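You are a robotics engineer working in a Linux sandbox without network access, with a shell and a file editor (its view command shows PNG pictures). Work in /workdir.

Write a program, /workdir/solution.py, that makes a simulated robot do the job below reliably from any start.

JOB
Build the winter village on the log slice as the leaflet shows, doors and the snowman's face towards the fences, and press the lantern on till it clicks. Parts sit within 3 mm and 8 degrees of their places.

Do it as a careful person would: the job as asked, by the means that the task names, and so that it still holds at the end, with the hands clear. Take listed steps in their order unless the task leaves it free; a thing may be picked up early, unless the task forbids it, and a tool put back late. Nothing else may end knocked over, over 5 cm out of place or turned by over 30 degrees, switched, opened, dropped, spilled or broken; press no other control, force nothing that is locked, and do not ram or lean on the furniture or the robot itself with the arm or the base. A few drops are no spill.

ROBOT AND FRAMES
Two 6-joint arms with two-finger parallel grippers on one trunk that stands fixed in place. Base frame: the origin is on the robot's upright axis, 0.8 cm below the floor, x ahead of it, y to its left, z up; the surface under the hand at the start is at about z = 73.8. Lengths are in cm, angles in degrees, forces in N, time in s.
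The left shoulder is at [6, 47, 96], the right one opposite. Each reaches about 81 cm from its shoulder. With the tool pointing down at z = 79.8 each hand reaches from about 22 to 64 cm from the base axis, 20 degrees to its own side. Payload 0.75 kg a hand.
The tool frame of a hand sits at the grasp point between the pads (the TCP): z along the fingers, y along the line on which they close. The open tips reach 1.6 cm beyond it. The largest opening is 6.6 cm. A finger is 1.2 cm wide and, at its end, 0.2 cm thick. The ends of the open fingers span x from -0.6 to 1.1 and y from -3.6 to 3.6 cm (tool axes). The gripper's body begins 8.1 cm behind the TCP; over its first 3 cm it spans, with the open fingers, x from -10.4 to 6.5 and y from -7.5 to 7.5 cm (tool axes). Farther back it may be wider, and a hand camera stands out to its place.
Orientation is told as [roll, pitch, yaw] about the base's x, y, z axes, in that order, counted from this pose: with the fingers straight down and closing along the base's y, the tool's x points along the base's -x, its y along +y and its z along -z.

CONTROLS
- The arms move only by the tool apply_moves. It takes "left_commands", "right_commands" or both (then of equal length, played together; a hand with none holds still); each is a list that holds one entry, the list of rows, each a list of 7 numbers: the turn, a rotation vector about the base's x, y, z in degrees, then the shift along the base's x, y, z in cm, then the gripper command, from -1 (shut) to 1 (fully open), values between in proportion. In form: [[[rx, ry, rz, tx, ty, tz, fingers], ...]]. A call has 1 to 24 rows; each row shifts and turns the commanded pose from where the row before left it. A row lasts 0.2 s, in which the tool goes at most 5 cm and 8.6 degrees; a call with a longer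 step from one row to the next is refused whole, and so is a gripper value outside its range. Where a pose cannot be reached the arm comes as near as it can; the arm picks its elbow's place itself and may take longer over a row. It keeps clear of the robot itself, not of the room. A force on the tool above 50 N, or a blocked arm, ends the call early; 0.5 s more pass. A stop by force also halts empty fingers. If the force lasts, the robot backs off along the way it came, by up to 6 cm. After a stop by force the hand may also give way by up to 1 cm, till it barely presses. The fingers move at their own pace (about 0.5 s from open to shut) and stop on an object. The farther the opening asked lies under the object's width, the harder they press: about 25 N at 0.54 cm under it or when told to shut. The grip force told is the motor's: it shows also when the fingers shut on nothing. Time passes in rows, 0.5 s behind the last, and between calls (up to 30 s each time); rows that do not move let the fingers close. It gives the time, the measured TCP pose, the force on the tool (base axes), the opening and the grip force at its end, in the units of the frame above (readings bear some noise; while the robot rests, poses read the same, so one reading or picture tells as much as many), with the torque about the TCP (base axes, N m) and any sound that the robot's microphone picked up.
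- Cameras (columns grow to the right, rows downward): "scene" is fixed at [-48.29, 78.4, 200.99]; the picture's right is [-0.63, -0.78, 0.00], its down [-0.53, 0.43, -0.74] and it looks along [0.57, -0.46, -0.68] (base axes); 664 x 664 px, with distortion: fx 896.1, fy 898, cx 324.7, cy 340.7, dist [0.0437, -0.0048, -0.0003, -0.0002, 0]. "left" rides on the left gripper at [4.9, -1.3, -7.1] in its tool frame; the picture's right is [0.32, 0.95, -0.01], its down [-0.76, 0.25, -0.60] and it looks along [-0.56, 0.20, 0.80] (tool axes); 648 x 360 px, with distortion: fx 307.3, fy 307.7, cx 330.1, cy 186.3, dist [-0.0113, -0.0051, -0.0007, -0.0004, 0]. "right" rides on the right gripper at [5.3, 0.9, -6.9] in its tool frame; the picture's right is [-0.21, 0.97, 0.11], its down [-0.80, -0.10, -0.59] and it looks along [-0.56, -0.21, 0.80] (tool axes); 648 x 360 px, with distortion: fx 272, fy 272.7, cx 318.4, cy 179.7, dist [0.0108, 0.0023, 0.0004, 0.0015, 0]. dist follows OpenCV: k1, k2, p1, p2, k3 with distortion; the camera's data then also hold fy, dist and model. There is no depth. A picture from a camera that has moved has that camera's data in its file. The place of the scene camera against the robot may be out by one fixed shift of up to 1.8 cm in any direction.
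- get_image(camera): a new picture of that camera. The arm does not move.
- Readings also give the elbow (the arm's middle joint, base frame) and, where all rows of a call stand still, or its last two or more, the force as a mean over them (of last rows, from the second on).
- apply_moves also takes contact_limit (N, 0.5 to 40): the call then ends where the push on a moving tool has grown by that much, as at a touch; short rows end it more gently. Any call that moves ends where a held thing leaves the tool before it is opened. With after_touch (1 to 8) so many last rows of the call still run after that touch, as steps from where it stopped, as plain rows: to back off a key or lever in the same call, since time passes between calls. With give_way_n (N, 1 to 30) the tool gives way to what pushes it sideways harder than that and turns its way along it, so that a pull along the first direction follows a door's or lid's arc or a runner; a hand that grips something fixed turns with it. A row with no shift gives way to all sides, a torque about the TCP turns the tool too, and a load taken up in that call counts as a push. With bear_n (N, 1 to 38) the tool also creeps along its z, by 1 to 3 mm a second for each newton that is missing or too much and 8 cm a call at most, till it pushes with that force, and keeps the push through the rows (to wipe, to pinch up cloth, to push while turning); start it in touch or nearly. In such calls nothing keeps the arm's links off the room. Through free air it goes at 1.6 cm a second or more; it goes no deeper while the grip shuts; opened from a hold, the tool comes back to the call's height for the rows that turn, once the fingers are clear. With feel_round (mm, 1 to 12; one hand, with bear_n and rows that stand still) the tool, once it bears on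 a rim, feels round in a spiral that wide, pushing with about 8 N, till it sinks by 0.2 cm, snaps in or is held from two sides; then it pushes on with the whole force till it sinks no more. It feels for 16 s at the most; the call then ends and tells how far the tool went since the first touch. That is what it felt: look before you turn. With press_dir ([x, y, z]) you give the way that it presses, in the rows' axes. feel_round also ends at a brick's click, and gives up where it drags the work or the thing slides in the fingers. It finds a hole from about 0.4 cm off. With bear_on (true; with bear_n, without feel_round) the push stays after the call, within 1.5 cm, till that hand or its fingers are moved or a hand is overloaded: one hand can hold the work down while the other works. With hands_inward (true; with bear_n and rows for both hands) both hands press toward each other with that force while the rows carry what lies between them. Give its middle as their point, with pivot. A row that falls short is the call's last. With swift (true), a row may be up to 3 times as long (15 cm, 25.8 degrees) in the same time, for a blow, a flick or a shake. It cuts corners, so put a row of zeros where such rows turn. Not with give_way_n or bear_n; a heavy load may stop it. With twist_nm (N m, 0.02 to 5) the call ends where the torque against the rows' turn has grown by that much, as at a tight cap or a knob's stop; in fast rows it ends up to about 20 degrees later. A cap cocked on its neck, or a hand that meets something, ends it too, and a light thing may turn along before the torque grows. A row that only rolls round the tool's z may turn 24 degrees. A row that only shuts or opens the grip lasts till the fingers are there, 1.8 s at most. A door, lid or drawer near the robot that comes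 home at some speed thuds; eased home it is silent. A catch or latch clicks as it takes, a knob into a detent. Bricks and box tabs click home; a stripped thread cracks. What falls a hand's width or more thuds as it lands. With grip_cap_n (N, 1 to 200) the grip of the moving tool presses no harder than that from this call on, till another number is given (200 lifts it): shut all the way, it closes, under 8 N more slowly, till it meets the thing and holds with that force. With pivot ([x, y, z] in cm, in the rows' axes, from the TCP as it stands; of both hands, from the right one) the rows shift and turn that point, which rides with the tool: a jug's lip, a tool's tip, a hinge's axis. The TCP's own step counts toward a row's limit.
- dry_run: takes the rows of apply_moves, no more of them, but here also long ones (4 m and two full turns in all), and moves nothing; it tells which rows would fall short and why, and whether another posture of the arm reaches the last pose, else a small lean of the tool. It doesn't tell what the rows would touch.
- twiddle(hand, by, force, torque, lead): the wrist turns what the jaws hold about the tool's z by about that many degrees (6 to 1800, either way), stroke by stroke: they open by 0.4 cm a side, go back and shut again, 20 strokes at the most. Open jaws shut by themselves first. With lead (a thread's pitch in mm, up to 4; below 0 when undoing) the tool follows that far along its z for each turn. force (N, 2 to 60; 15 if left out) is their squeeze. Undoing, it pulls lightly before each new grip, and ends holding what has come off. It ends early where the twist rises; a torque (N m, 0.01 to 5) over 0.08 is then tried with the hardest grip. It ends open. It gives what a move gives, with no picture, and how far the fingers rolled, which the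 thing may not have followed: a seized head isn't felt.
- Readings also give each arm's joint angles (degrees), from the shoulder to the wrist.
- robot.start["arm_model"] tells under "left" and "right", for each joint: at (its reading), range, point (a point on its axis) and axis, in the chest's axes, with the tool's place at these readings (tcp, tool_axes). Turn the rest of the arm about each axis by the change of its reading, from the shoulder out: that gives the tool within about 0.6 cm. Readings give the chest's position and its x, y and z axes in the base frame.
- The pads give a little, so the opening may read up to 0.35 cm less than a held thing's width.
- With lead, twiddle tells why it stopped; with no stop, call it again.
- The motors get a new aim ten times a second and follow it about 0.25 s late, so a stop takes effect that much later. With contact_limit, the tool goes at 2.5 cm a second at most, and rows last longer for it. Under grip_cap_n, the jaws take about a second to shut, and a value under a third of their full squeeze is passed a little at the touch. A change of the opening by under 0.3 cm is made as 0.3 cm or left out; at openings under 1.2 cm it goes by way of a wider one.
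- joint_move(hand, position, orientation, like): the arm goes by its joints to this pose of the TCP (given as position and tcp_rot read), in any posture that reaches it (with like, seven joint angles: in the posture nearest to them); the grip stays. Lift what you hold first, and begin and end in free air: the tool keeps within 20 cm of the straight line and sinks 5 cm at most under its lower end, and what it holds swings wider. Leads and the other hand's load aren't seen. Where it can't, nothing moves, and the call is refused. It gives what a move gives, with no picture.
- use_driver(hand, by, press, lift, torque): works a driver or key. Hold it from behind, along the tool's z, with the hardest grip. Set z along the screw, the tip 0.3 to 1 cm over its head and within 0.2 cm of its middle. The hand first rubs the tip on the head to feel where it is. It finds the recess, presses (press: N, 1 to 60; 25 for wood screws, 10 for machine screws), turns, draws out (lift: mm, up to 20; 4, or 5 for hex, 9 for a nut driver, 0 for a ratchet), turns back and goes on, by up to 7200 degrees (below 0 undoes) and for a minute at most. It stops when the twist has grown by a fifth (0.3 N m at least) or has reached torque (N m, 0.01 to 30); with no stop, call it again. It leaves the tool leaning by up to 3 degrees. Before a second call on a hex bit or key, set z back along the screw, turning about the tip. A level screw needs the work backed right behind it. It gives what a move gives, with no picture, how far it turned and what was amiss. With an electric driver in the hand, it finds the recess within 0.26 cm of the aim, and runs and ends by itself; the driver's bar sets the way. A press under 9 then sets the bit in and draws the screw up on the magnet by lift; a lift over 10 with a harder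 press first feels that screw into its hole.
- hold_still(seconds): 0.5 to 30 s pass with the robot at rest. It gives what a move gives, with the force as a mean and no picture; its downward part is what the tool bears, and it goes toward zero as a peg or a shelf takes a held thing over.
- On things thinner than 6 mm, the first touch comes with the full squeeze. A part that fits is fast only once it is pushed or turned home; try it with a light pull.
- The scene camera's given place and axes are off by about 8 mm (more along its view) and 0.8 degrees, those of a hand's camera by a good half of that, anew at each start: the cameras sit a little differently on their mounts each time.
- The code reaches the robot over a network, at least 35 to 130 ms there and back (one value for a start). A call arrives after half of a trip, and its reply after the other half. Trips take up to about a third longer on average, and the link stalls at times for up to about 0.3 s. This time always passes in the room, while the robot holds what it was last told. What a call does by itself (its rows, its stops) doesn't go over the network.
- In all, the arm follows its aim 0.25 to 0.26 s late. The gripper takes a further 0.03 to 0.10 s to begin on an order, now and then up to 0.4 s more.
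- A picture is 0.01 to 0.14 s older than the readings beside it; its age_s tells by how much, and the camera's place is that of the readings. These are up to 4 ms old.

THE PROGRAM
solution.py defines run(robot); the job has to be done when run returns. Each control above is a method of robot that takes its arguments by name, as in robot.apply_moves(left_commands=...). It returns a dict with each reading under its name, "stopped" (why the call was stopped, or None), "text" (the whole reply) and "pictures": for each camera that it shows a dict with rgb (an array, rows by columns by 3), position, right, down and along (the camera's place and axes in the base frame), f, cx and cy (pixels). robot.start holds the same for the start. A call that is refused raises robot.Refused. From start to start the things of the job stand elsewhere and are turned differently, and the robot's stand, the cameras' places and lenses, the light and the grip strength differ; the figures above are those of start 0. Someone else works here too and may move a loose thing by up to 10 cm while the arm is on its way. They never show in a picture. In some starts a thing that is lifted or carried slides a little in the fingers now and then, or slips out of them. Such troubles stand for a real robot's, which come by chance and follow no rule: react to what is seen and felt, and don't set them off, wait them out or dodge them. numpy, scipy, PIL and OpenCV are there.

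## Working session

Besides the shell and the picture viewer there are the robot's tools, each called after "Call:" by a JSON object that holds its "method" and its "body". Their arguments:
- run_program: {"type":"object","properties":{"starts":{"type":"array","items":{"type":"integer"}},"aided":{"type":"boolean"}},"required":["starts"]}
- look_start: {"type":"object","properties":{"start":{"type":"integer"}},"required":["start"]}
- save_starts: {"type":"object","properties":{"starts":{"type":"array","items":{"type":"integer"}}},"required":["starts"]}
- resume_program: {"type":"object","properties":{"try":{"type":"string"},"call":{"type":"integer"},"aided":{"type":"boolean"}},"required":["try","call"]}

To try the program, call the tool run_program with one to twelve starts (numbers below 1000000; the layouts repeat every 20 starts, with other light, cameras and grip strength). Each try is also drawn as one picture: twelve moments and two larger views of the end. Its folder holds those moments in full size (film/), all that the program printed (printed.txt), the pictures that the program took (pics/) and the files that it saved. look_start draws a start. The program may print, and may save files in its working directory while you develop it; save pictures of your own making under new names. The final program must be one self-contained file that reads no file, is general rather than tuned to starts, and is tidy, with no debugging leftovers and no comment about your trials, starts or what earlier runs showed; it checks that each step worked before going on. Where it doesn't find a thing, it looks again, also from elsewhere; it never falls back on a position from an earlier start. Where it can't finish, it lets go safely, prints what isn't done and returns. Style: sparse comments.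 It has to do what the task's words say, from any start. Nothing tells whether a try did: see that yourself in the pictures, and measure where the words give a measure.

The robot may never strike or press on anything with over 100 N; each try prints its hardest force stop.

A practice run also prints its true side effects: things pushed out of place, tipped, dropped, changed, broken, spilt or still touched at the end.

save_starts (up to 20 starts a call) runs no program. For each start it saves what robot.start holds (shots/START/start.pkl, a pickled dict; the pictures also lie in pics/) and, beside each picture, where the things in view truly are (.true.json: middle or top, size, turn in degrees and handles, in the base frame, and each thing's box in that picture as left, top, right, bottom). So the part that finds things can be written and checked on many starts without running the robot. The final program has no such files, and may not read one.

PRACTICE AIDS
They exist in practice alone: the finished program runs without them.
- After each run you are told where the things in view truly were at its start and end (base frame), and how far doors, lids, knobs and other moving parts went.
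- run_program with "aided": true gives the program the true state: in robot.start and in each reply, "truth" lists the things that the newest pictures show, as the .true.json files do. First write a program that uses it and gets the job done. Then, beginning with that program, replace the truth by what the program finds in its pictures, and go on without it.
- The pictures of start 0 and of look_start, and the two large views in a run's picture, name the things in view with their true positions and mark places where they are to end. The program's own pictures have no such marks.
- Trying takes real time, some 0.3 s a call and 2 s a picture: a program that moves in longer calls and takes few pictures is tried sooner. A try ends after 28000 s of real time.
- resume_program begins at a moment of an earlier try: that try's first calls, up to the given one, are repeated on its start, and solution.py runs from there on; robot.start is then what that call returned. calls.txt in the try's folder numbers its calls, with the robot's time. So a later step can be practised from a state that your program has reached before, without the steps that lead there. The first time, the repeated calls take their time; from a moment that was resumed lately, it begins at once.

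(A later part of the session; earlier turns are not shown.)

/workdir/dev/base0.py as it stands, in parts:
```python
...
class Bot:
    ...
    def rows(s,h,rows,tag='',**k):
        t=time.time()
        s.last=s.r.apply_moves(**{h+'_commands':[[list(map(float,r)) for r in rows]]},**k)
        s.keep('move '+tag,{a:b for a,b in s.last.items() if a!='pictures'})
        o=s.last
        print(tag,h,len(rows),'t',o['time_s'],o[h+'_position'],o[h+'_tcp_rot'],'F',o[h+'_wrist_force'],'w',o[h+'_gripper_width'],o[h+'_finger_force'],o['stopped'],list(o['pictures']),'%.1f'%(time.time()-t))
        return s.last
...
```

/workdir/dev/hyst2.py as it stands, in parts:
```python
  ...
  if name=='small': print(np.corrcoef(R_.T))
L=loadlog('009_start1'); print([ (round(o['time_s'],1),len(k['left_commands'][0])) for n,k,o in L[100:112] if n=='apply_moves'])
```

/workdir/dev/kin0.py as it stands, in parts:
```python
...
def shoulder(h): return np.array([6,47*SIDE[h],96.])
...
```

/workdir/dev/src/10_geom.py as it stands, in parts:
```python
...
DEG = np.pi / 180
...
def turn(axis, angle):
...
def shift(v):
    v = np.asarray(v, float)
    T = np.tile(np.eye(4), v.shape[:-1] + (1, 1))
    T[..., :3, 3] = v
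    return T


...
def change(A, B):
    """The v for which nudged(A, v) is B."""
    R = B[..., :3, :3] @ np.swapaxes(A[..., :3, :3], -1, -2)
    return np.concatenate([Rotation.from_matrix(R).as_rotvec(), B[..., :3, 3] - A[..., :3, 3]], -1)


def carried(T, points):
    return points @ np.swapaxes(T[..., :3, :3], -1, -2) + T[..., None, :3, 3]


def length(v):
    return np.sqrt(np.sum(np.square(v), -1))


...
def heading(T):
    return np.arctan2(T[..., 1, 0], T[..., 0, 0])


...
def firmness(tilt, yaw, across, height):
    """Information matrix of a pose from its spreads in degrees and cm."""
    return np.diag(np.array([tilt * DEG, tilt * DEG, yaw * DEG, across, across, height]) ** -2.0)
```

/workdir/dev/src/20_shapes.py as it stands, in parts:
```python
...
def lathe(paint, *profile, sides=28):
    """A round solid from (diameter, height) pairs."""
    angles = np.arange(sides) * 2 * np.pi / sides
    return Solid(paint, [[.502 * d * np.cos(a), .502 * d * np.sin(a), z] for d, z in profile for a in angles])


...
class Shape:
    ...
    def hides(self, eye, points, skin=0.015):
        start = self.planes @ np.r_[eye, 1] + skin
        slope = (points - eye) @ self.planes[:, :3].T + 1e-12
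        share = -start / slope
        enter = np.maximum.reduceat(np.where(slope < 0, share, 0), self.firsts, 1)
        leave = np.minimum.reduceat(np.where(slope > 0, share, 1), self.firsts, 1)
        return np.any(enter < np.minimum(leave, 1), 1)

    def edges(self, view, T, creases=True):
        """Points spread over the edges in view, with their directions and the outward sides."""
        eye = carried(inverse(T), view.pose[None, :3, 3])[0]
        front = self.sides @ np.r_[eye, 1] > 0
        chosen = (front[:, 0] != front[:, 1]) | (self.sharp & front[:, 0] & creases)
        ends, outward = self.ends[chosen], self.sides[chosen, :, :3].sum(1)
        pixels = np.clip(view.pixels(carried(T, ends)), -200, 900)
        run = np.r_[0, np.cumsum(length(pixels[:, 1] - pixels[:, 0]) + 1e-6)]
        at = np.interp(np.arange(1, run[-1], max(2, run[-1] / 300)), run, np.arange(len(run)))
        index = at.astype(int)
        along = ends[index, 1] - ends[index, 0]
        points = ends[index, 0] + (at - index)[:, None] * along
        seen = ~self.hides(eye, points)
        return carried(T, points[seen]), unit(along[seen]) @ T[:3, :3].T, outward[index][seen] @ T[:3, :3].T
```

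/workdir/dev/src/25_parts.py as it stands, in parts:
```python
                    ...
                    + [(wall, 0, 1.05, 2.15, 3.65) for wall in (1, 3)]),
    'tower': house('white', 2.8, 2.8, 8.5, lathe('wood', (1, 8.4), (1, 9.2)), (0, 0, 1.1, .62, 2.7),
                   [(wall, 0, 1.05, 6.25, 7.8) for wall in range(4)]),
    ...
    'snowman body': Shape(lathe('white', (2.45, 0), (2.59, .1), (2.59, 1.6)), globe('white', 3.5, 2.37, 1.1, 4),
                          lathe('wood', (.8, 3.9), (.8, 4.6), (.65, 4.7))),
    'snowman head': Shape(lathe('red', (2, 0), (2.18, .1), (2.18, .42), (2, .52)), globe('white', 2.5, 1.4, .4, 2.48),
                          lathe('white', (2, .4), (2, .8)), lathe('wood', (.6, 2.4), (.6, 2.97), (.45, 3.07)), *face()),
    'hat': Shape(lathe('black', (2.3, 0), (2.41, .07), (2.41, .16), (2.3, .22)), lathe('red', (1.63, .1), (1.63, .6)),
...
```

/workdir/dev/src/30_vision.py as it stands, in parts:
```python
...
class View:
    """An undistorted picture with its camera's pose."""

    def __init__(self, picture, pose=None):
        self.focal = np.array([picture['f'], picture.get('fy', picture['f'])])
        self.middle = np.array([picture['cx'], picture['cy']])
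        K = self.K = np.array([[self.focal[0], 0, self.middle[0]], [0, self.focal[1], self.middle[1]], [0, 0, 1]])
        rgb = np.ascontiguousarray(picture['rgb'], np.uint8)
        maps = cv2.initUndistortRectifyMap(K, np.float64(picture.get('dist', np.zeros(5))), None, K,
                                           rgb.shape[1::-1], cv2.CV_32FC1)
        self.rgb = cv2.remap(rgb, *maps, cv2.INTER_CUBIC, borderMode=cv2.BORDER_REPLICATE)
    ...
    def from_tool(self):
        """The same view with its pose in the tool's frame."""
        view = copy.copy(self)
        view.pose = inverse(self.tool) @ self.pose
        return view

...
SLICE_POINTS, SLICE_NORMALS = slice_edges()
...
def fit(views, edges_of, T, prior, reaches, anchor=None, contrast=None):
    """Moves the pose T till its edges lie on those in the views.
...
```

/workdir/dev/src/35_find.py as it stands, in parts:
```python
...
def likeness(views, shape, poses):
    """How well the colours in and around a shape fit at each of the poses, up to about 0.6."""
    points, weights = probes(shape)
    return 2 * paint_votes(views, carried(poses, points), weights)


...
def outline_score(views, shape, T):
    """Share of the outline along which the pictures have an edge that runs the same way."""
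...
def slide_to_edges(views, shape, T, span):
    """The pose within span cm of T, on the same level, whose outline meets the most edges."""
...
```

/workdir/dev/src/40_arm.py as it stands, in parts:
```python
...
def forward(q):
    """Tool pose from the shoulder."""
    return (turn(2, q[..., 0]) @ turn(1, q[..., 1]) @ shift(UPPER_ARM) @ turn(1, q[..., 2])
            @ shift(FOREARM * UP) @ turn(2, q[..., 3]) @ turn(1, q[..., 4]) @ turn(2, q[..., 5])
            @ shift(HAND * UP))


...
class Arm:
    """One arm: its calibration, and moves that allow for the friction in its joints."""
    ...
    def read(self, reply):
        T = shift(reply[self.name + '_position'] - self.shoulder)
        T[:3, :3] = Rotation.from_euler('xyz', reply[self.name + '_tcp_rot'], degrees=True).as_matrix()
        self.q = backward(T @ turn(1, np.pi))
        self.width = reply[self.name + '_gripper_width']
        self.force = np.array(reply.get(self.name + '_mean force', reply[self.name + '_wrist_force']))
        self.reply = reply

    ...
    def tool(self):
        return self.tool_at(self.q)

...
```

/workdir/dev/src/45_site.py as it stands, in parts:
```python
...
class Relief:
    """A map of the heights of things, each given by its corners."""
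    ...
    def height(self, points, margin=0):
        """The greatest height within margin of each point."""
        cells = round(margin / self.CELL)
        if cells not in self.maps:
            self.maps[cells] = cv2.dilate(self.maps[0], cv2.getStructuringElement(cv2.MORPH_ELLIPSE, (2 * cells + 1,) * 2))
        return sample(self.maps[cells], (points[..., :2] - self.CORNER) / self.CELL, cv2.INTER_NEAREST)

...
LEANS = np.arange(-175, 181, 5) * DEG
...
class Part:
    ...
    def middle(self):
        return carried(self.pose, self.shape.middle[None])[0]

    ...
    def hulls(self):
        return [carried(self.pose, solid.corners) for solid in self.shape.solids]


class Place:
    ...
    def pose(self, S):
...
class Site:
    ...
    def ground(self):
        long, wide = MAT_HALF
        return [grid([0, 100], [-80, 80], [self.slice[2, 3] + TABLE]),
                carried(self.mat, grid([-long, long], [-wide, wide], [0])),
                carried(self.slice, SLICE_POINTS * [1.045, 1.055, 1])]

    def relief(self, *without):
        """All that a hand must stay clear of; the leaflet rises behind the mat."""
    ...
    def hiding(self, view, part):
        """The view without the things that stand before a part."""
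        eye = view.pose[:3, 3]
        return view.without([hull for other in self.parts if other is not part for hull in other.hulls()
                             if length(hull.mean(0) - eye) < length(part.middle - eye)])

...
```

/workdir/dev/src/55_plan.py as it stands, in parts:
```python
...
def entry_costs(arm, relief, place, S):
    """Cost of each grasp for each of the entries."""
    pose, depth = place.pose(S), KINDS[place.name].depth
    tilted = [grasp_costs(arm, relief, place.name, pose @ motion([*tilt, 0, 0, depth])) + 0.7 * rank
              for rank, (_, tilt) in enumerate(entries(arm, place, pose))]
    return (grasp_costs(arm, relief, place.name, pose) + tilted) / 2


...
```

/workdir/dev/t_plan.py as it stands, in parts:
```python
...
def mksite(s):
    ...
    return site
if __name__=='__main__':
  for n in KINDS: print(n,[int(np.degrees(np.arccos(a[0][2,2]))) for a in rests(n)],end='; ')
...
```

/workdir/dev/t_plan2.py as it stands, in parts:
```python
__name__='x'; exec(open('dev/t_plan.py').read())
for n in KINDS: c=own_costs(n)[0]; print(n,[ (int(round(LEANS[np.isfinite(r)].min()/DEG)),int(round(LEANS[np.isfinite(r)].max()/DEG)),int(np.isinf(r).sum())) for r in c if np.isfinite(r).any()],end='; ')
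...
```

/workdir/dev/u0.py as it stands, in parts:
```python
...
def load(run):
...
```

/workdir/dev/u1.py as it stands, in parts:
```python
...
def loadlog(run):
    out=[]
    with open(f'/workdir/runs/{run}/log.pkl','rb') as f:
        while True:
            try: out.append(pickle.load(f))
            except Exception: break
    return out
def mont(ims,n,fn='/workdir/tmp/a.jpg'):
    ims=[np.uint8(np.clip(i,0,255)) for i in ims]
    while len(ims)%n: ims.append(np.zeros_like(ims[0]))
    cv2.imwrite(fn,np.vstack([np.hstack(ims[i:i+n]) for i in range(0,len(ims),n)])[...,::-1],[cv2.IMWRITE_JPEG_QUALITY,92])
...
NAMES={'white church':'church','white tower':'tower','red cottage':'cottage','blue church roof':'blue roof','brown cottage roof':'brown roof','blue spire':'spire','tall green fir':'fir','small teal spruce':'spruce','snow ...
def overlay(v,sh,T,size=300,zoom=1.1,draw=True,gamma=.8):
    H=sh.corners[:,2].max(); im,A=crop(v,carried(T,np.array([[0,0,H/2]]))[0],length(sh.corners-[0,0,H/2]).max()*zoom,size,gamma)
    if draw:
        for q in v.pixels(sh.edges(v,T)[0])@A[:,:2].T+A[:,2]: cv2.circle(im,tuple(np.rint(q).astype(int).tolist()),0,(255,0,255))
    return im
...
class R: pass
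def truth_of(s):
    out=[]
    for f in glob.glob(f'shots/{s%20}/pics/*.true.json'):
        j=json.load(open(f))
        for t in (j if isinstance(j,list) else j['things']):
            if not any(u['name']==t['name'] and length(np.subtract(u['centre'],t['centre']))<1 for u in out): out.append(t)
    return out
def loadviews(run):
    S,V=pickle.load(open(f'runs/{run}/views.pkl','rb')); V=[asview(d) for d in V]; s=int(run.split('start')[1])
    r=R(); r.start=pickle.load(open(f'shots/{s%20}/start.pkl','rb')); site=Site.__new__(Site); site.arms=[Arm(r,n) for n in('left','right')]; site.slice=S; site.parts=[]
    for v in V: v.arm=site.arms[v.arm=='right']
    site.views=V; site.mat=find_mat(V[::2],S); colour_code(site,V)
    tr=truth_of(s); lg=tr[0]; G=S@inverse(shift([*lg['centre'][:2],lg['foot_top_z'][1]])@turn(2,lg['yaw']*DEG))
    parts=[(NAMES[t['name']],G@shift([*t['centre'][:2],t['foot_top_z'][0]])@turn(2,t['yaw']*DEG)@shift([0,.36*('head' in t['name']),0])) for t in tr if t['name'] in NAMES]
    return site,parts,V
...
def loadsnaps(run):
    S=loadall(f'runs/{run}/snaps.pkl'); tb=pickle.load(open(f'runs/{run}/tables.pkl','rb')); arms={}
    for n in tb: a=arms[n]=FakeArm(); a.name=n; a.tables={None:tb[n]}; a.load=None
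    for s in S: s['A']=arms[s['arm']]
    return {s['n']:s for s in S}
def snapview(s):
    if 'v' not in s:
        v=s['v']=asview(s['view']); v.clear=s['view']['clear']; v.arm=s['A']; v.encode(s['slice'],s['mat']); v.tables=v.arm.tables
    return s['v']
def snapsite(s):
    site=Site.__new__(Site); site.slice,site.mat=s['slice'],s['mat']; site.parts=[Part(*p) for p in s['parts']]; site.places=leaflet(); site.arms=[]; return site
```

```bash
cd /workdir && cat runs/012*/notes.txt; python3 - <<'E'
exec(open('dev/u1.py').read())
H=pickle.load(open('runs/012_start2/hyst.pkl','rb'))
for i in (0,1,2): print(H[i][0]); print((H[i][2][:,3:6]-H[i][2][:,3:6].mean(0)).T.round(1))
E
```

```text
  27    23    1 0.03 1 [0.09 0.08 0.02 0.33 0.33 0.33 0.03 0.05 0.06 0.11 0.05 0.03]
  49    41    1 0.06 1 [0.11 0.09 0.05 0.58 0.46 0.36 0.04 0.13 0.22 0.12 0.16 0.08]
  71    58    1 0.12 1 [0.16 0.16 0.05 0.3  0.41 0.38 0.05 0.12 0.2  0.17 0.22 0.08]
  93    76    1 0.25 1 [0.17 0.15 0.05 0.41 0.65 0.49 0.09 0.12 0.16 0.19 0.16 0.08]
 111    91    1 0.50 1 [0.24 0.24 0.07 0.41 0.52 0.71 0.12 0.25 0.36 0.25 0.33 0.17]
 125   102    1 1 1 [0.09 0.17 0.19 0.74 0.69 0.61 0.09 0.16 0.29 0.14 0.22 0.23]
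 143   133    1 0.25 6 [0.17 0.15 0.07 0.69 0.59 0.82 0.13 0.17 0.2  0.17 0.16 0.12]
 157   157    1 1 6 [0.15 0.15 0.07 0.89 0.72 0.69 0.13 0.16 0.19 0.15 0.16 0.13]
0.03
[[ 0.2 -0.1  0.2  1.3  1.1  0.8  0.6  0.4  0.2 -0.1 -0.3 -0.5 -0.5 -0.8 -0.4 -0.4  0.2 -0.  -0.2 -0.4 -0.4 -0.4 -0.5 -0.1]
 [-0.5 -0.6 -0.1  1.2  1.1  0.9  0.7  0.5  0.3  0.2 -0.  -0.2 -0.1 -0.3 -0.3 -0.3 -0.1 -0.3 -0.5 -0.6 -0.5 -0.3 -0.2 -0. ]
 [ 0.1  0.2 -0.3 -0.3 -0.3 -0.2 -0.1 -0.   0.   0.1  0.2  0.3 -0.5 -0.3  0.5  0.7 -0.2 -0.2 -0.1 -0.1  0.  -0.   0.1  0.4]]
0.06
[[-1.4 -0.9 -0.1 -0.5 -0.8 -0.5 -1.   0.4  0.6  0.2  1.6  1.2  0.9  0.6  0.1  0.1 -0.4 -0.3  0.2  0. ]
 [-0.1  0.4  0.9  0.5  0.5  0.8  0.4 -0.2 -0.5 -0.8  0.6  0.2  0.  -0.3 -0.7 -0.6 -0.6 -0.1 -0.2 -0.2]
 [-0.3 -0.3 -1.1 -0.9 -0.4 -1.  -0.9 -0.2  0.2  0.4  0.5  0.7  0.3  0.4  0.6  0.7  0.8  0.6 -0.1  0. ]]
0.12
[[-0.1 -0.1  0.3 -0.2  0.  -0.1  0.3  0.3 -0.2 -0.5 -0.3 -0.2  0.1 -0.   0.4  0.5  0.4 -0.2 -0.2 -0.4]
 [ 0.8  0.4  0.6  0.4  0.3  0.1  0.7  0.9  0.2 -0.2 -0.8 -0.4  0.  -0.1 -0.5 -1.  -0.6 -0.4 -0.5  0.1]
 [ 0.  -0.5 -0.6 -0.6 -0.7 -0.8 -0.2 -0.3  0.4  0.   0.5  1.   0.6  0.8  0.4 -0.2 -0.2  0.1  0.2  0.1]]
```

```bash
cd /workdir && python3 - <<'E'
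exec(open('dev/u1.py').read())
L=loadlog('012_start2'); r=R(); r.start=L[0][2]; a=Arm(r,'left'); q=a.q
for i,(nm,k,o) in enumerate(L[1:]):
    a.read(o); rows=np.array(k['left_commands'][0])
    if 3<=i<27 or 29<=i<41 or 113<=i<125: print(i,(a.q-q)/DEG,change(forward(q),forward(a.q))/([DEG]*3+[.1]*3),rows[:,:6].sum(0)*[1,1,1,10,10,10] if i in(3,29,113,119,124) else '')
    q=a.q
E
```

```text
3 [ 0.03  0.04 -0.04 -0.    0.01  0.13] [ 0.  -0.  -0.1  0.3  0.1 -0.1] [ 0.04 -0.   -0.    0.22  0.19 -0.07]
4 [0. 0. 0. 0. 0. 0.] [0. 0. 0. 0. 0. 0.] 
5 [ 0.1   0.06  0.01 -0.    0.03  0.1 ] [ 0.07  0.07 -0.    0.5   0.7  -0.6 ] 
6 [ 0.03 -0.01  0.03  0.5  -0.02 -0.01] [ 0.37 -0.34  0.    1.3   1.5  -0.1 ] 
7 [ 0.01 -0.02  0.02 -0.   -0.01  0.01] [ 0.   0.   0.  -0.   0.1  0. ] 
8 [0. 0. 0. 0. 0. 0.] [0. 0. 0. 0. 0. 0.] 
9 [0. 0. 0. 0. 0. 0.] [0. 0. 0. 0. 0. 0.] 
10 [0. 0. 0. 0. 0. 0.] [0. 0. 0. 0. 0. 0.] 
11 [0. 0. 0. 0. 0. 0.] [0. 0. 0. 0. 0. 0.] 
12 [0. 0. 0. 0. 0. 0.] [0. 0. 0. 0. 0. 0.] 
13 [0. 0. 0. 0. 0. 0.] [0. 0. 0. 0. 0. 0.] 
14 [0. 0. 0. 0. 0. 0.] [0. 0. 0. 0. 0. 0.] 
15 [ 0.    0.16 -0.11  0.1   0.15  0.09] [ 0.21  0.08 -0.1   0.2   0.3  -0.8 ] 
16 [ 0.   -0.   -0.02 -0.    0.02  0.  ] [-0.  -0.  -0.  -0.   0.   0.1] 
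17 [ 0.06  0.06 -0.23 -0.    0.17  0.07] [ 0.   0.  -0.   0.6  0.2  0.7] 
18 [ 0.03 -0.   -0.04 -0.    0.04  0.03] [0.  0.  0.  0.2 0.2 0.2] 
19 [ 0.1   0.17 -0.08  0.    0.02  0.1 ] [ 0.07  0.07  0.    0.8   0.4  -1.  ] 
20 [ 0.    0.    0.02  0.   -0.02 -0.  ] [-0.  -0.  -0.   0.   0.  -0.1] 
21 [ 0.01  0.02 -0.03  0.    0.01  0.01] [0.  0.  0.  0.1 0.  0. ] 
22 [0. 0. 0. 0. 0. 0.] [0. 0. 0. 0. 0. 0.] 
23 [ 0.04 -0.01  0.02  0.   -0.01  0.04] [ 0.   0.  -0.   0.2  0.3 -0. ] 
24 [ 0.01 -0.03  0.06  0.1  -0.04  0.  ] [ 0.07 -0.07 -0.    0.2   0.4  -0.1 ] 
25 [ 0.04 -0.01  0.02  0.   -0.01  0.04] [ 0.   0.   0.   0.2  0.3 -0. ] 
26 [ 0.08  0.03 -0.11  0.    0.08  0.08] [-0.  -0.  -0.   0.6  0.4  0.3] 
29 [ 0.17  0.05  0.01 -0.   -0.06  0.17] [-0.  -0.  -0.   1.1  0.9 -0.5] [ 0.08 -0.   -0.    0.45  0.37 -0.15]
30 [ 0.15  0.04 -0.03 -0.   -0.01  0.15] [ 0.   0.   0.   1.   0.8 -0.2] 
31 [ 0.13  0.23 -0.2   0.1   0.18  0.12] [ 0.21  0.08  0.    1.2   0.9  -0.9 ] 
32 [ 0.01  0.02 -0.03 -0.    0.01  0.01] [ 0.   0.  -0.   0.1  0.  -0. ] 
33 [-0.01  0.12 -0.27  0.1   0.35 -0.02] [0.21 0.08 0.   0.1  0.3  0.4 ] 
34 [ 0.12  0.1  -0.01 -0.    0.01  0.22] [ 0.07  0.07 -0.1   0.7   0.7  -0.8 ] 
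35 [0. 0. 0. 0. 0. 0.] [0. 0. 0. 0. 0. 0.] 
36 [ 0.09  0.48 -0.87  0.1   0.6   0.08] [ 0.21  0.08  0.    1.8  -0.2   0.5 ] 
37 [ 0.06  0.1  -0.21  0.    0.12  0.06] [-0.  -0.  -0.   0.7  0.1  0.3] 
38 [0. 0. 0. 0. 0. 0.] [0. 0. 0. 0. 0. 0.] 
39 [ 0.1   0.04 -0.07  0.5   0.03  0.17] [ 0.37 -0.34 -0.1   1.9   1.8   0.  ] 
40 [0. 0. 0. 0. 0. 0.] [0. 0. 0. 0. 0. 0.] 
113 [ 0.86  1.01 -1.1   0.9   0.75  0.75] [ 1.08 -0.29 -0.03  9.2   5.2  -2.9 ] [ 1.24 -0.23 -0.14  8.08  5.26 -2.57]
114 [ 0.65  1.11 -1.33  0.91  1.23  0.53] [ 1.34  0.01 -0.04  7.3   4.8  -2.6 ] 
115 [ 0.68  0.83 -0.78  1.05  0.55  0.51] [ 1.15 -0.36  0.05  7.8   5.4  -3.1 ] 
116 [ 0.74  0.99 -1.05  0.94  1.04  0.69] [ 1.34  0.   -0.07  7.4   6.1  -3.  ] 
117 [ 0.71  1.12 -1.24  1.06  0.97  0.78] [ 1.35 -0.14 -0.18  8.1   5.7  -3.1 ] 
118 [ 0.68  0.65 -0.76  0.89  0.82  1.  ] [ 1.14 -0.09 -0.39  6.3   6.3  -1.6 ] 
119 [ 0.89  1.03 -1.21  1.01  0.87  0.83] [ 1.21 -0.16 -0.01  8.9   6.9  -2.4 ] [ 1.27 -0.04 -0.04  7.37  6.39 -2.41]
120 [ 0.65  1.17 -1.58  0.93  1.37  0.64] [ 1.34  0.13 -0.02  7.    5.6  -1.7 ] 
121 [ 0.67  0.97 -1.02  1.05  0.8   0.68] [ 1.28 -0.09 -0.04  7.1   6.3  -2.8 ] 
122 [ 0.91  0.83 -0.96  0.6   1.14  1.07] [ 1.11  0.47 -0.13  6.1   7.8  -2.  ] 
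123 [ 0.64  1.09 -1.35  0.95  0.99  0.22] [ 1.2  -0.01  0.44  6.9   5.8  -2.2 ] 
124 [ 0.72  0.77 -0.56  1.11  0.56  0.79] [ 1.34 -0.   -0.08  6.3   7.8  -3.4 ] [ 1.26  0.12  0.06  6.59  7.2  -2.26]
```

```bash
cd /workdir && python3 - <<'E'
exec(open('dev/u1.py').read())
import collections
D=collections.defaultdict(set)
for s in range(20):
    for t in truth_of(s): D[t['name']].add(tuple(t['size']))
for k,v in D.items(): print(k,sorted(v)[:3],len(v))
ims=[]
for run in ('010_start0','010_start2'):
    S=loadsnaps(run); got=collections.Counter()
    for n,s in S.items():
        if s['part'] is not None and s['parts'][s['part']][0]=='tower' and s['where'][0] in('pick','insert') and got[s['where'][0]]<3:
            got[s['where'][0]]+=1
            if got[s['where'][0]]==2: continue
            v=snapview(s); site=snapsite(s); p=site.parts[s['part']]
            T=p.pose if s['load'] is None else v.tool@s['hold']
            ims.append(overlay(v,p.shape,T,400,.9,True,.7))
mont(ims,4)
E
```

```text
log slice [(34.0, 25.0, 2.4)] 1
white church [(5.0, 3.6, 5.1)] 1
white tower [(2.8, 2.8, 9.2)] 1
red cottage [(4.2, 3.2, 4.5)] 1
blue church roof [(5.6, 4.4, 3.0)] 1
brown cottage roof [(4.8, 4.0, 3.0)] 1
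blue spire [(2.9, 2.9, 5.0)] 1
tall green fir [(3.8, 3.8, 8.7), (3.8, 3.8, 8.8)] 2
small teal spruce [(2.9, 2.9, 6.7), (2.9, 2.9, 6.8)] 2
snowman body [(3.5, 3.5, 4.7)] 1
snowman head [(2.5, 3.2, 3.1)] 1
top hat [(2.4, 2.3, 1.8)] 1
lamp post [(2.1, 2.1, 6.6)] 1
short picket fence [(5.6, 1.4, 4.2)] 1
```

View /workdir/tmp/a.jpg

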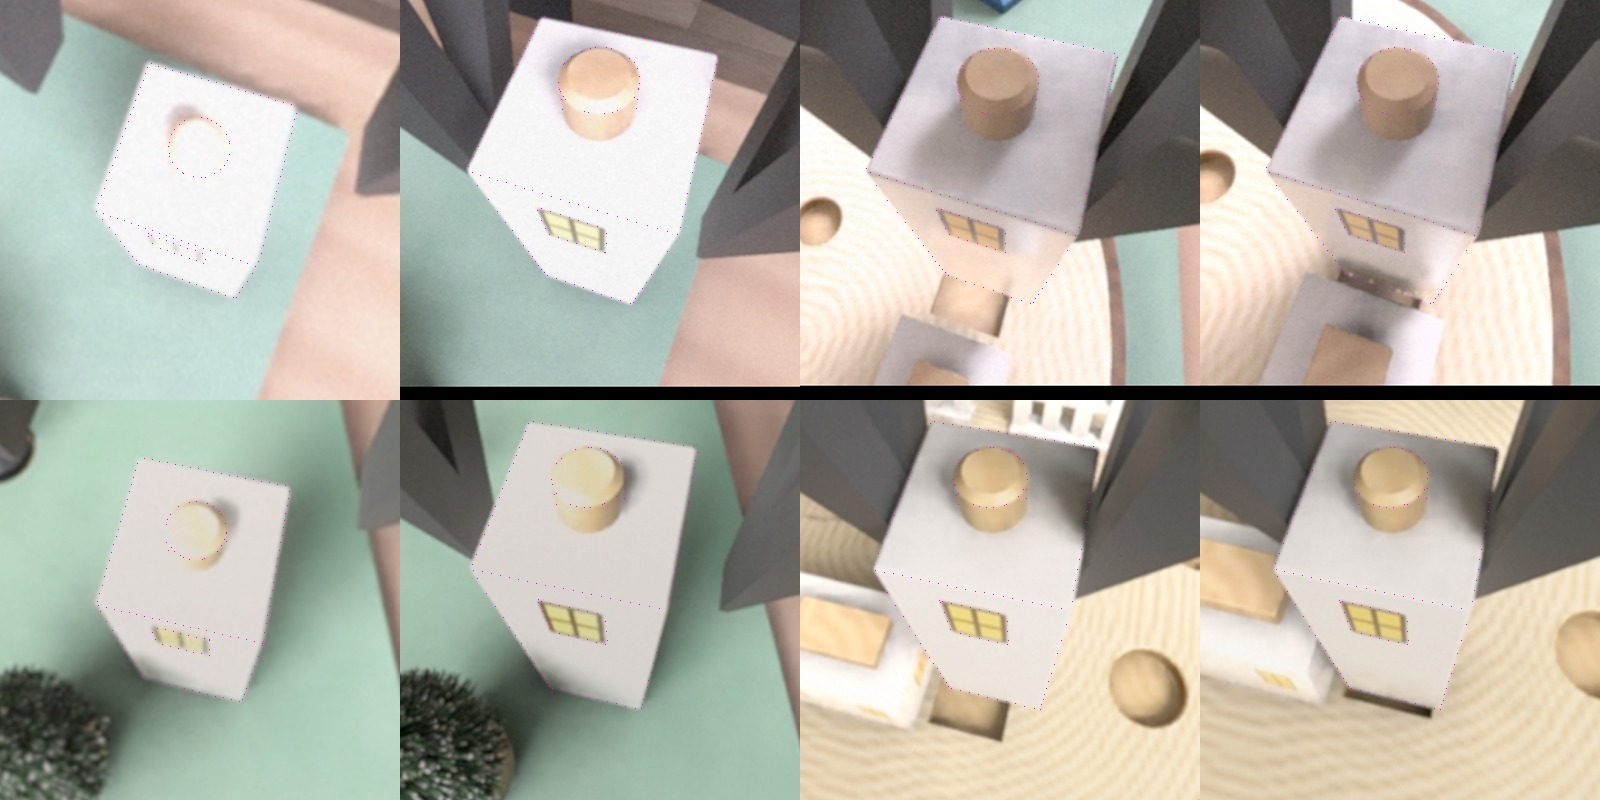

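```bash
cd /workdir && python3 - <<'E'
import re
def sub(f,a,b):
    s=open(f).read(); assert s.count(a)==1,(f,a,s.count(a)); open(f,'w').write(s.replace(a,b))
sub('dev/src/25_parts.py',"lathe('wood', (1, 8.4), (1, 9.2))","lathe('wood', (1, 8.4), (1, 9.08), (.76, 9.2))")
sub('dev/src/25_parts.py',"(.8, 4.6), (.65, 4.7)","(.8, 4.58), (.57, 4.7)")
sub('dev/src/25_parts.py',"(.6, 2.97), (.45, 3.07)","(.6, 2.96), (.39, 3.07)")
sub('dev/src/20_shapes.py',"seen = ~self.hides(eye, points)\n","seen = ~self.hides(eye, points) & (carried(T, points)[:, 2] > view.floor)\n")
sub('dev/src/30_vision.py','''    """An undistorted picture with its camera's pose."""
''','''    """An undistorted picture with its camera's pose. What lies below floor is out of sight."""
    floor = -np.inf
''')
E
cat >> dev/u1.py <<'E'
def sub(f,a,b):
    f=glob.glob('/workdir/dev/src/'+f+'*')[0]; s=open(f).read(); assert s.count(a)==1,(f,a,s.count(a)); open(f,'w').write(s.replace(a,b))
E
cat > dev/t_pres.py <<'E'
exec(open('dev/u1.py').read())
import collections
rng=np.random.default_rng(0); TT=collections.defaultdict(list); FF=collections.defaultdict(list)
for run in sys.argv[1:]:
    S=loadsnaps(run)
    for n,s in S.items():
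        if s['part'] is None or not(s['where'][0]=='pick' or s['where'][2]=='check'): continue
        site=snapsite(s); p=site.parts[s['part']]; v=site.hiding(snapview(s),p); v.floor=Relief(site.ground()).height(p.middle[None])[0]-.12
        tr=[t for t in s['truth'] if NAMES.get(t['name'])==p.name and length(np.subtract(t['centre'],p.middle)*[1,1,3])<1.2]
        def sc(T0):
            T,_,met=max((fit([v],p.shape.edges,st,firmness(2,5,.15,.15),[5,3,2,2],T0) for st in (T0,slide_to_edges([v],p.shape,T0,.4))),key=lambda f:f[2])
            return [met,outline_score([v],p.shape,T),likeness([v],p.shape,T),n]
        if tr: TT[p.name].append(sc(p.pose))
        for k in range(2):
            d=rng.uniform(1.2,4)*turn(2,rng.uniform(0,7))[:3,0]; FF[p.name].append(sc(shift(d)@p.pose))
for k in TT:
    t,f=np.array(TT[k]),np.array(FF[k]); print('%-13s'%k,len(t),'true min',t.min(0)[:3],'med',np.median(t,0)[:3],'false q90',np.quantile(f,.9,0)[:3],'max',f.max(0)[:3],t[t[:,1].argmin(),3])
E
python3 dev/t_pres.py 010_start0 010_start2 010_start6
```

```text
Traceback (most recent call last):
  File "/workdir/dev/t_pres.py", line 7, in <module>
    if s['part'] is None or not(s['where'][0]=='pick' or s['where'][2]=='check'): continue
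                                                         ~~~~~~~~~~^^^
IndexError: list index out of range
```

```bash
cd /workdir && sed -i "s/s\['where'\]\[2\]=='check'/('check' in s['where'] and 'find_again' not in s['where'])/" dev/t_pres.py && python3 dev/t_pres.py 010_start0 010_start2 010_start6
```

```text
fence         34 true min [ 0.55  0.42 -0.03] med [0.7  0.52 0.09] false q90 [0.45 0.31 0.09] max [0.63 0.52 0.3 ] 244.0
cottage       38 true min [0.52 0.32 0.03] med [0.84 0.78 0.2 ] false q90 [0.39 0.32 0.09] max [0.43 0.45 0.17] 592.0
church        18 true min [ 0.63  0.59 -0.  ] med [0.77 0.73 0.21] false q90 [0.39 0.27 0.05] max [0.45 0.4  0.21] 652.0
tower         27 true min [ 0.66  0.42 -0.01] med [0.76 0.74 0.11] false q90 [0.41 0.28 0.11] max [0.49 0.44 0.19] 328.0
brown roof    12 true min [0.74 0.62 0.09] med [0.92 0.81 0.17] false q90 [0.39 0.35 0.04] max [0.6  0.54 0.13] 367.0
spire         18 true min [0.69 0.56 0.3 ] med [0.81 0.69 0.36] false q90 [0.3  0.21 0.1 ] max [0.39 0.37 0.2 ] 825.0
snowman body  12 true min [0.59 0.37 0.08] med [0.78 0.66 0.17] false q90 [0.34 0.11 0.1 ] max [0.38 0.12 0.13] 870.0
snowman head  18 true min [ 0.51  0.37 -0.05] med [0.7  0.5  0.21] false q90 [ 0.28  0.13 -0.01] max [0.45 0.17 0.05] 552.0
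blue roof     10 true min [0.76 0.78 0.14] med [0.9  0.87 0.26] false q90 [0.42 0.46 0.03] max [0.56 0.56 0.13] 392.0
lamp post     6 true min [0.75 0.7  0.09] med [0.83 0.75 0.2 ] false q90 [ 0.34  0.2  -0.  ] max [0.39 0.22 0.05] 607.0
```

```bash
cd /workdir && cat > dev/t_hold.py <<'E'
exec(open('dev/u1.py').read())
def fit_hold2(shape,hold,view):
    loose = np.diag(np.array([1.5 * DEG, 8 * DEG, 1.5 * DEG, .25, .05, .25]) ** -2)
    down=-view.tool[2,:3]*[1,0,1]
    F=[fit([view], shape.edges, shift(s*down)@hold, loose, [8, 6, 4, 3, 2]) for s in (0,-.8,-.4,.35,.7,1.05)]
    return F
for run in sys.argv[1:]:
    S=loadsnaps(run); prev=None
    for n,s in S.items():
        if s['load'] is None: prev=None; continue
        site=snapsite(s); p=site.parts[s['load']]; v=snapview(s).from_tool()
        hold=s['hold'] if prev is None else prev
        F=fit_hold2(p.shape,hold,v); mets=np.array([f[2] for f in F]); b=(mets+np.r_[.05,np.zeros(5)]).argmax(); T=F[b][0]
        firm = np.diag(np.array([.6 * DEG, .6 * DEG, .8 * DEG, .03, .04, .02]) ** -2); m0=fit([v],p.shape.edges,hold,firm,[4,3,2])[2]
        use=mets[b]>m0+.08; prev=T if use else hold
        p.pose=v.tool@prev; lg=s['truth'][0]; tr=[t for t in s['truth'] if NAMES.get(t['name'])==p.name and length(np.subtract(t['centre'],p.middle))<2.5]
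        e=''
        if tr and lg['name']=='log slice': e='dz %.1f'%(10*(p.middle[2]-tr[0]['centre'][2]-s['slice'][2,3]+lg['foot_top_z'][1]))
        if use or (e and abs(float(e[3:]))>1.8): print(run[-1],n,p.name,'m0 %.2f'%m0,mets,change(hold,T)/([DEG]*3+[.1]*3),e,'USE'*int(use))
E
python3 dev/t_hold.py 010_start2 010_start6
```

```text
2 231 cottage m0 0.71 [0.75 0.68 0.75 0.74 0.49 0.55] [-0.42  1.28  0.03  0.97 -0.35 -0.92] dz -2.4 
2 233 cottage m0 0.61 [0.71 0.65 0.72 0.69 0.66 0.44] [ 0.91 -3.15 -0.27 -1.28 -1.1  -1.7 ] dz -1.1 USE
2 301 tower m0 0.62 [0.63 0.43 0.53 0.44 0.45 0.31] [-0.17  0.29  0.57  0.53  0.38  0.09] dz -2.0 
2 305 tower m0 0.67 [0.65 0.51 0.51 0.65 0.45 0.29] [-0.27  0.29  0.43  0.55  0.47  0.12] dz -2.2 
2 309 tower m0 0.65 [0.66 0.41 0.47 0.46 0.44 0.36] [-0.18  0.23  0.43  0.44  0.4   0.15] dz -2.3 
2 311 tower m0 0.65 [0.66 0.47 0.55 0.55 0.46 0.34] [-0.24  0.22  0.42  0.46  0.45  0.1 ] dz -2.0 
2 313 tower m0 0.68 [0.65 0.48 0.52 0.64 0.47 0.32] [-0.24  0.23  0.4   0.48  0.45  0.12] dz -2.1 
2 318 tower m0 0.66 [0.66 0.51 0.56 0.68 0.43 0.43] [-0.13  0.24  0.48  0.44  0.34  0.13] dz -2.1 
2 406 spire m0 0.68 [0.69 0.42 0.72 0.74 0.66 0.56] [-0.43  1.17  0.11 -0.3  -0.22  1.3 ] dz 1.9 
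2 467 snowman body m0 0.68 [0.76 0.25 0.74 0.74 0.3  0.26] [ 0.09 -3.01  0.14 -0.72 -0.07 -0.33] dz -1.9 
2 478 snowman body m0 0.62 [0.71 0.27 0.72 0.72 0.27 0.28] [ 0.5  -2.9   0.22 -0.61 -0.13 -0.55] dz -1.2 USE
2 480 snowman body m0 0.67 [0.76 0.23 0.76 0.76 0.35 0.38] [-0.74  3.59  0.57  0.46  0.07  0.13] dz -1.3 USE
2 667 lantern m0 0.10 [0.18 0.13 0.1  0.25 0.17 0.17] [-0.54 -3.81  0.1  -2.01 -0.48  8.13]  USE
2 715 lantern m0 0.25 [0.29 0.12 0.24 0.27 0.35 0.3 ] [ 0.14  9.91 -0.    3.35 -0.57  9.91]  USE
6 278 fence m0 0.41 [0.62 0.4  0.42 0.68 0.67 0.64] [ 0.03 -0.    0.53  0.07 -0.1   5.56]  USE
6 284 fence m0 0.27 [0.3  0.45 0.43 0.35 0.32 0.29] [-0.15  4.62 -0.32  1.78  0.39 -5.35]  USE
6 290 fence m0 0.33 [0.37 0.4  0.5  0.34 0.41 0.31] [-0.45  5.3   0.14  1.53  0.03 -1.11]  USE
6 307 fence m0 0.22 [0.31 0.25 0.25 0.24 0.34 0.26] [ 0.32 -3.09  0.2  -0.93 -0.19  0.08]  USE
6 318 fence m0 0.29 [0.39 0.28 0.4  0.26 0.26 0.24] [ 0.12 -1.12 -0.06 -0.88  0.07 -0.97]  USE
6 394 fence m0 0.30 [0.46 0.28 0.45 0.36 0.43 0.36] [ 0.21  3.4  -0.06  1.37 -0.05 -0.02]  USE
6 403 fence m0 0.36 [0.5  0.5  0.48 0.46 0.42 0.35] [-0.4   2.51  0.22  1.15  0.17 -1.16]  USE
6 412 fence m0 0.39 [0.52 0.34 0.35 0.36 0.4  0.34] [ 0.26 -3.64 -0.08 -1.88 -0.08 -0.63]  USE
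6 420 fence m0 0.25 [0.31 0.18 0.17 0.37 0.26 0.2 ] [-0.9  -1.3  -0.37 -1.83 -0.02  3.98]  USE
6 454 cottage m0 0.46 [0.91 0.26 0.44 0.9  0.9  0.53] [ 0.11 -2.39 -0.04 -0.56  0.02  4.47] dz -0.5 USE
6 471 cottage m0 0.61 [0.88 0.86 0.87 0.88 0.45 0.45] [-0.12  3.36 -0.18  1.83  0.09 -0.34] dz -0.4 USE
6 479 cottage m0 0.78 [0.9  0.42 0.9  0.9  0.51 0.37] [-0.04 -2.62  0.23 -1.45  0.03 -0.24] dz -1.1 USE
6 487 cottage m0 0.77 [0.89 0.39 0.89 0.89 0.42 0.37] [ 0.15 -2.66  0.17 -1.49 -0.1  -0.22] dz -1.0 USE
6 517 cottage m0 0.66 [0.78 0.32 0.81 0.8  0.34 0.3 ] [ 2.69 -0.35  0.4  -0.35 -1.14  0.34] dz -1.0 USE
6 594 cottage m0 0.38 [0.58 0.33 0.33 0.75 0.35 0.35] [ -0.27 -10.91  -0.53  -3.44  -0.07   5.91] dz 0.1 USE
6 642 cottage m0 0.81 [0.79 0.49 0.79 0.8  0.79 0.4 ] [-0.43  0.25 -0.38  0.22  0.23  0.3 ] dz -2.3 
```

```bash
cd /workdir && python3 - <<'E'
exec(open('dev/u1.py').read())
ims=[]
for run,ns in (('010_start6',(231,274,278,280,284,292,394,420)),('010_start2',(231,467,478,480))):
    S=loadsnaps(run)
    for n in ns:
        s=S[n]; v=snapview(s); site=snapsite(s); p=site.parts[s['part']]
        T=p.pose if s['load'] is None else v.tool@s['hold']
        ims.append(overlay(v,p.shape,T,380,1.15,True,.7))
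mont(ims,4)
E
```

```text
(no output)
```

View /workdir/tmp/a.jpg

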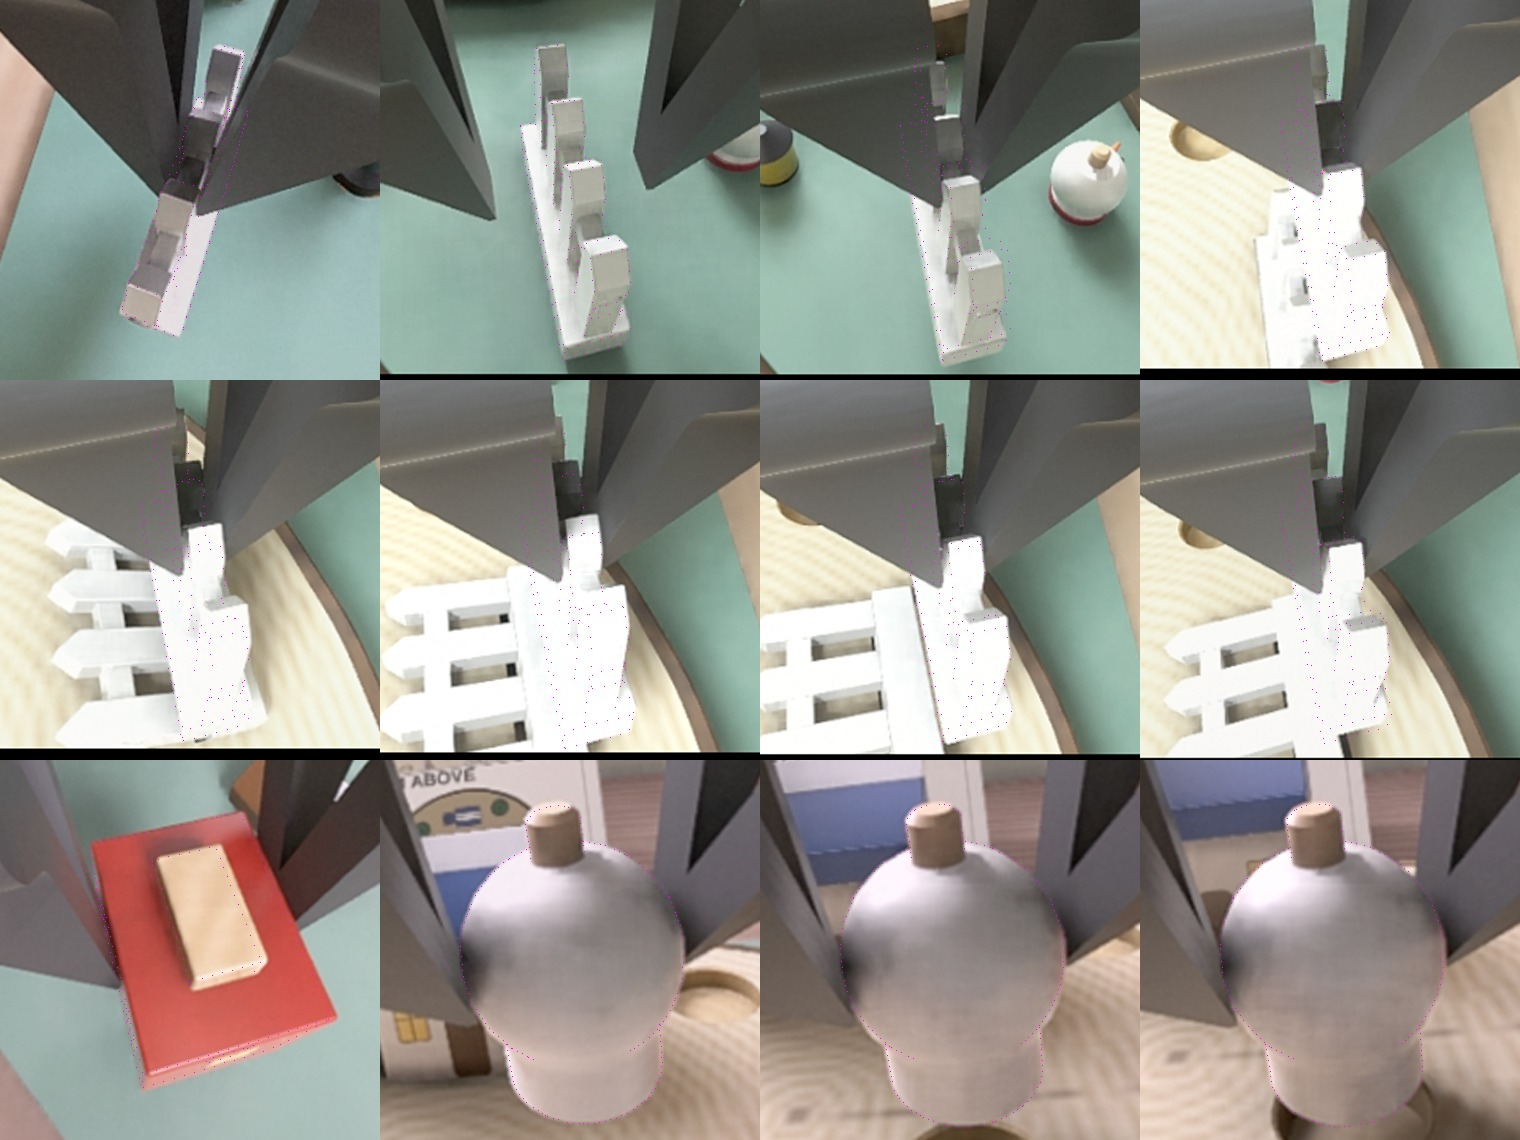

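```bash
cd /workdir && cat > dev/t_place.py <<'E'
exec(open('dev/t_plan.py').read().split("if __name__")[0])
def placecosts(site,S):
    old=site.slice,site.parts; site.slice=S; loose=list(site.parts); put=[]; out=[]
    for place in site.places:
        c=[p for p in loose if p.name==place.name]
        if c: loose.remove(min(c,key=lambda p:length(p.middle-place.pose(S)[:3,3])))
        me=Part(place.name,place.pose(S)); site.parts=loose+put+[me]; rl=site.relief(me)
        C=np.array([entry_costs(a,rl,place,S).min(0) for a in site.arms]); i=np.unravel_index(C.argmin(),C.shape)
        out.append((place.name,C.min(),'LR'[i[0]],i[2],round(LEANS[i[3]]/DEG))); put.append(me)
    site.slice,site.parts=old
    return out
if __name__=='__main__':
  for s in map(int,sys.argv[1:]):
    site=mksite(s); S=site.slice
    print(s,S[:2,3].round(1),round(heading(S)/DEG),*['%s:%s%d/%d=%.0f'%(n[:6].replace(' ','')+n[-1],a,g,l,c) for n,c,a,g,l in placecosts(site,S) if c>4.5])
E
python3 dev/t_place.py $(seq 0 19)
```

```text
0 [45.   4.1] -90
1 [46.9  3.2] -73 firr:R0/-40=7
2 [44.1 12.2] -86 firr:R0/-35=5
3 [40.9 11.7] -101
4 [51.6  2.9] -100 bluerf:R0/-45=6
5 [49.9  8.7] -103 bluerf:L0/-35=5 firr:R0/-30=5
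6 [45.5 -2.6] -80
7 [49.9 12.6] -105 firr:R0/-40=8
8 [ 39.5 -12.5] -105
9 [45.7 16. ] -68
10 [44.1  8.3] -70 firr:L0/-175=inf
11 [39.8 10.3] -95
12 [45.   4.4] -86 firr:R0/20=5
13 [46.2 -2.4] -57 firr:R0/-35=5
14 [54.9  3.6] -87 churchh:L1/55=8 towerr:L1/35=5 bluerf:L0/-175=inf firr:L0/-175=inf
15 [47.6 -3.7] -81
16 [47.1 13.2] -95 firr:R0/-35=7
17 [44.3 18.7] -97
18 [45.6  8.9] -70 firr:L0/-175=inf
19 [49.9  3.2] -99 bluerf:R0/-40=5
```

```bash
cd /workdir && cat >> dev/u1.py <<'E'
def topview(site,k=5,tag=''):
    im=np.full((85*k,130*k,3),255,np.uint8); P=lambda p:np.int32(np.c_[(65-p[:,1])*k,(85-p[:,0])*k])
    for h,c in [(h,(0,150,0)) for h in site.ground()[1:]]+[(np.concatenate(p.hulls()),(200,0,0)) for p in site.parts]: cv2.polylines(im,[cv2.convexHull(P(h))],True,c)
    for p in site.parts: cv2.putText(im,p.name.split()[-1][:4],tuple(P(p.middle[None])[0].tolist()),0,.38,(0,0,0))
    for q in P(carried(site.slice,SLICE_POINTS)): cv2.circle(im,tuple(q.tolist()),0,(0,0,0))
    for a in site.arms:
        c=tuple(P(a.shoulder[None])[0].tolist()); cv2.circle(im,c,4,(0,0,255)); cv2.circle(im,c,60*k,(150,150,255))
    cv2.putText(im,str(tag),(5,20),0,.7,(0,0,0))
    return im
E
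python3 - <<'E'
exec(open('dev/t_plan.py').read().split("if __name__")[0])
mont([topview(mksite(s),5,s) for s in (7,9,14,4,15,18)],2)
E
```

```text
(no output)
```

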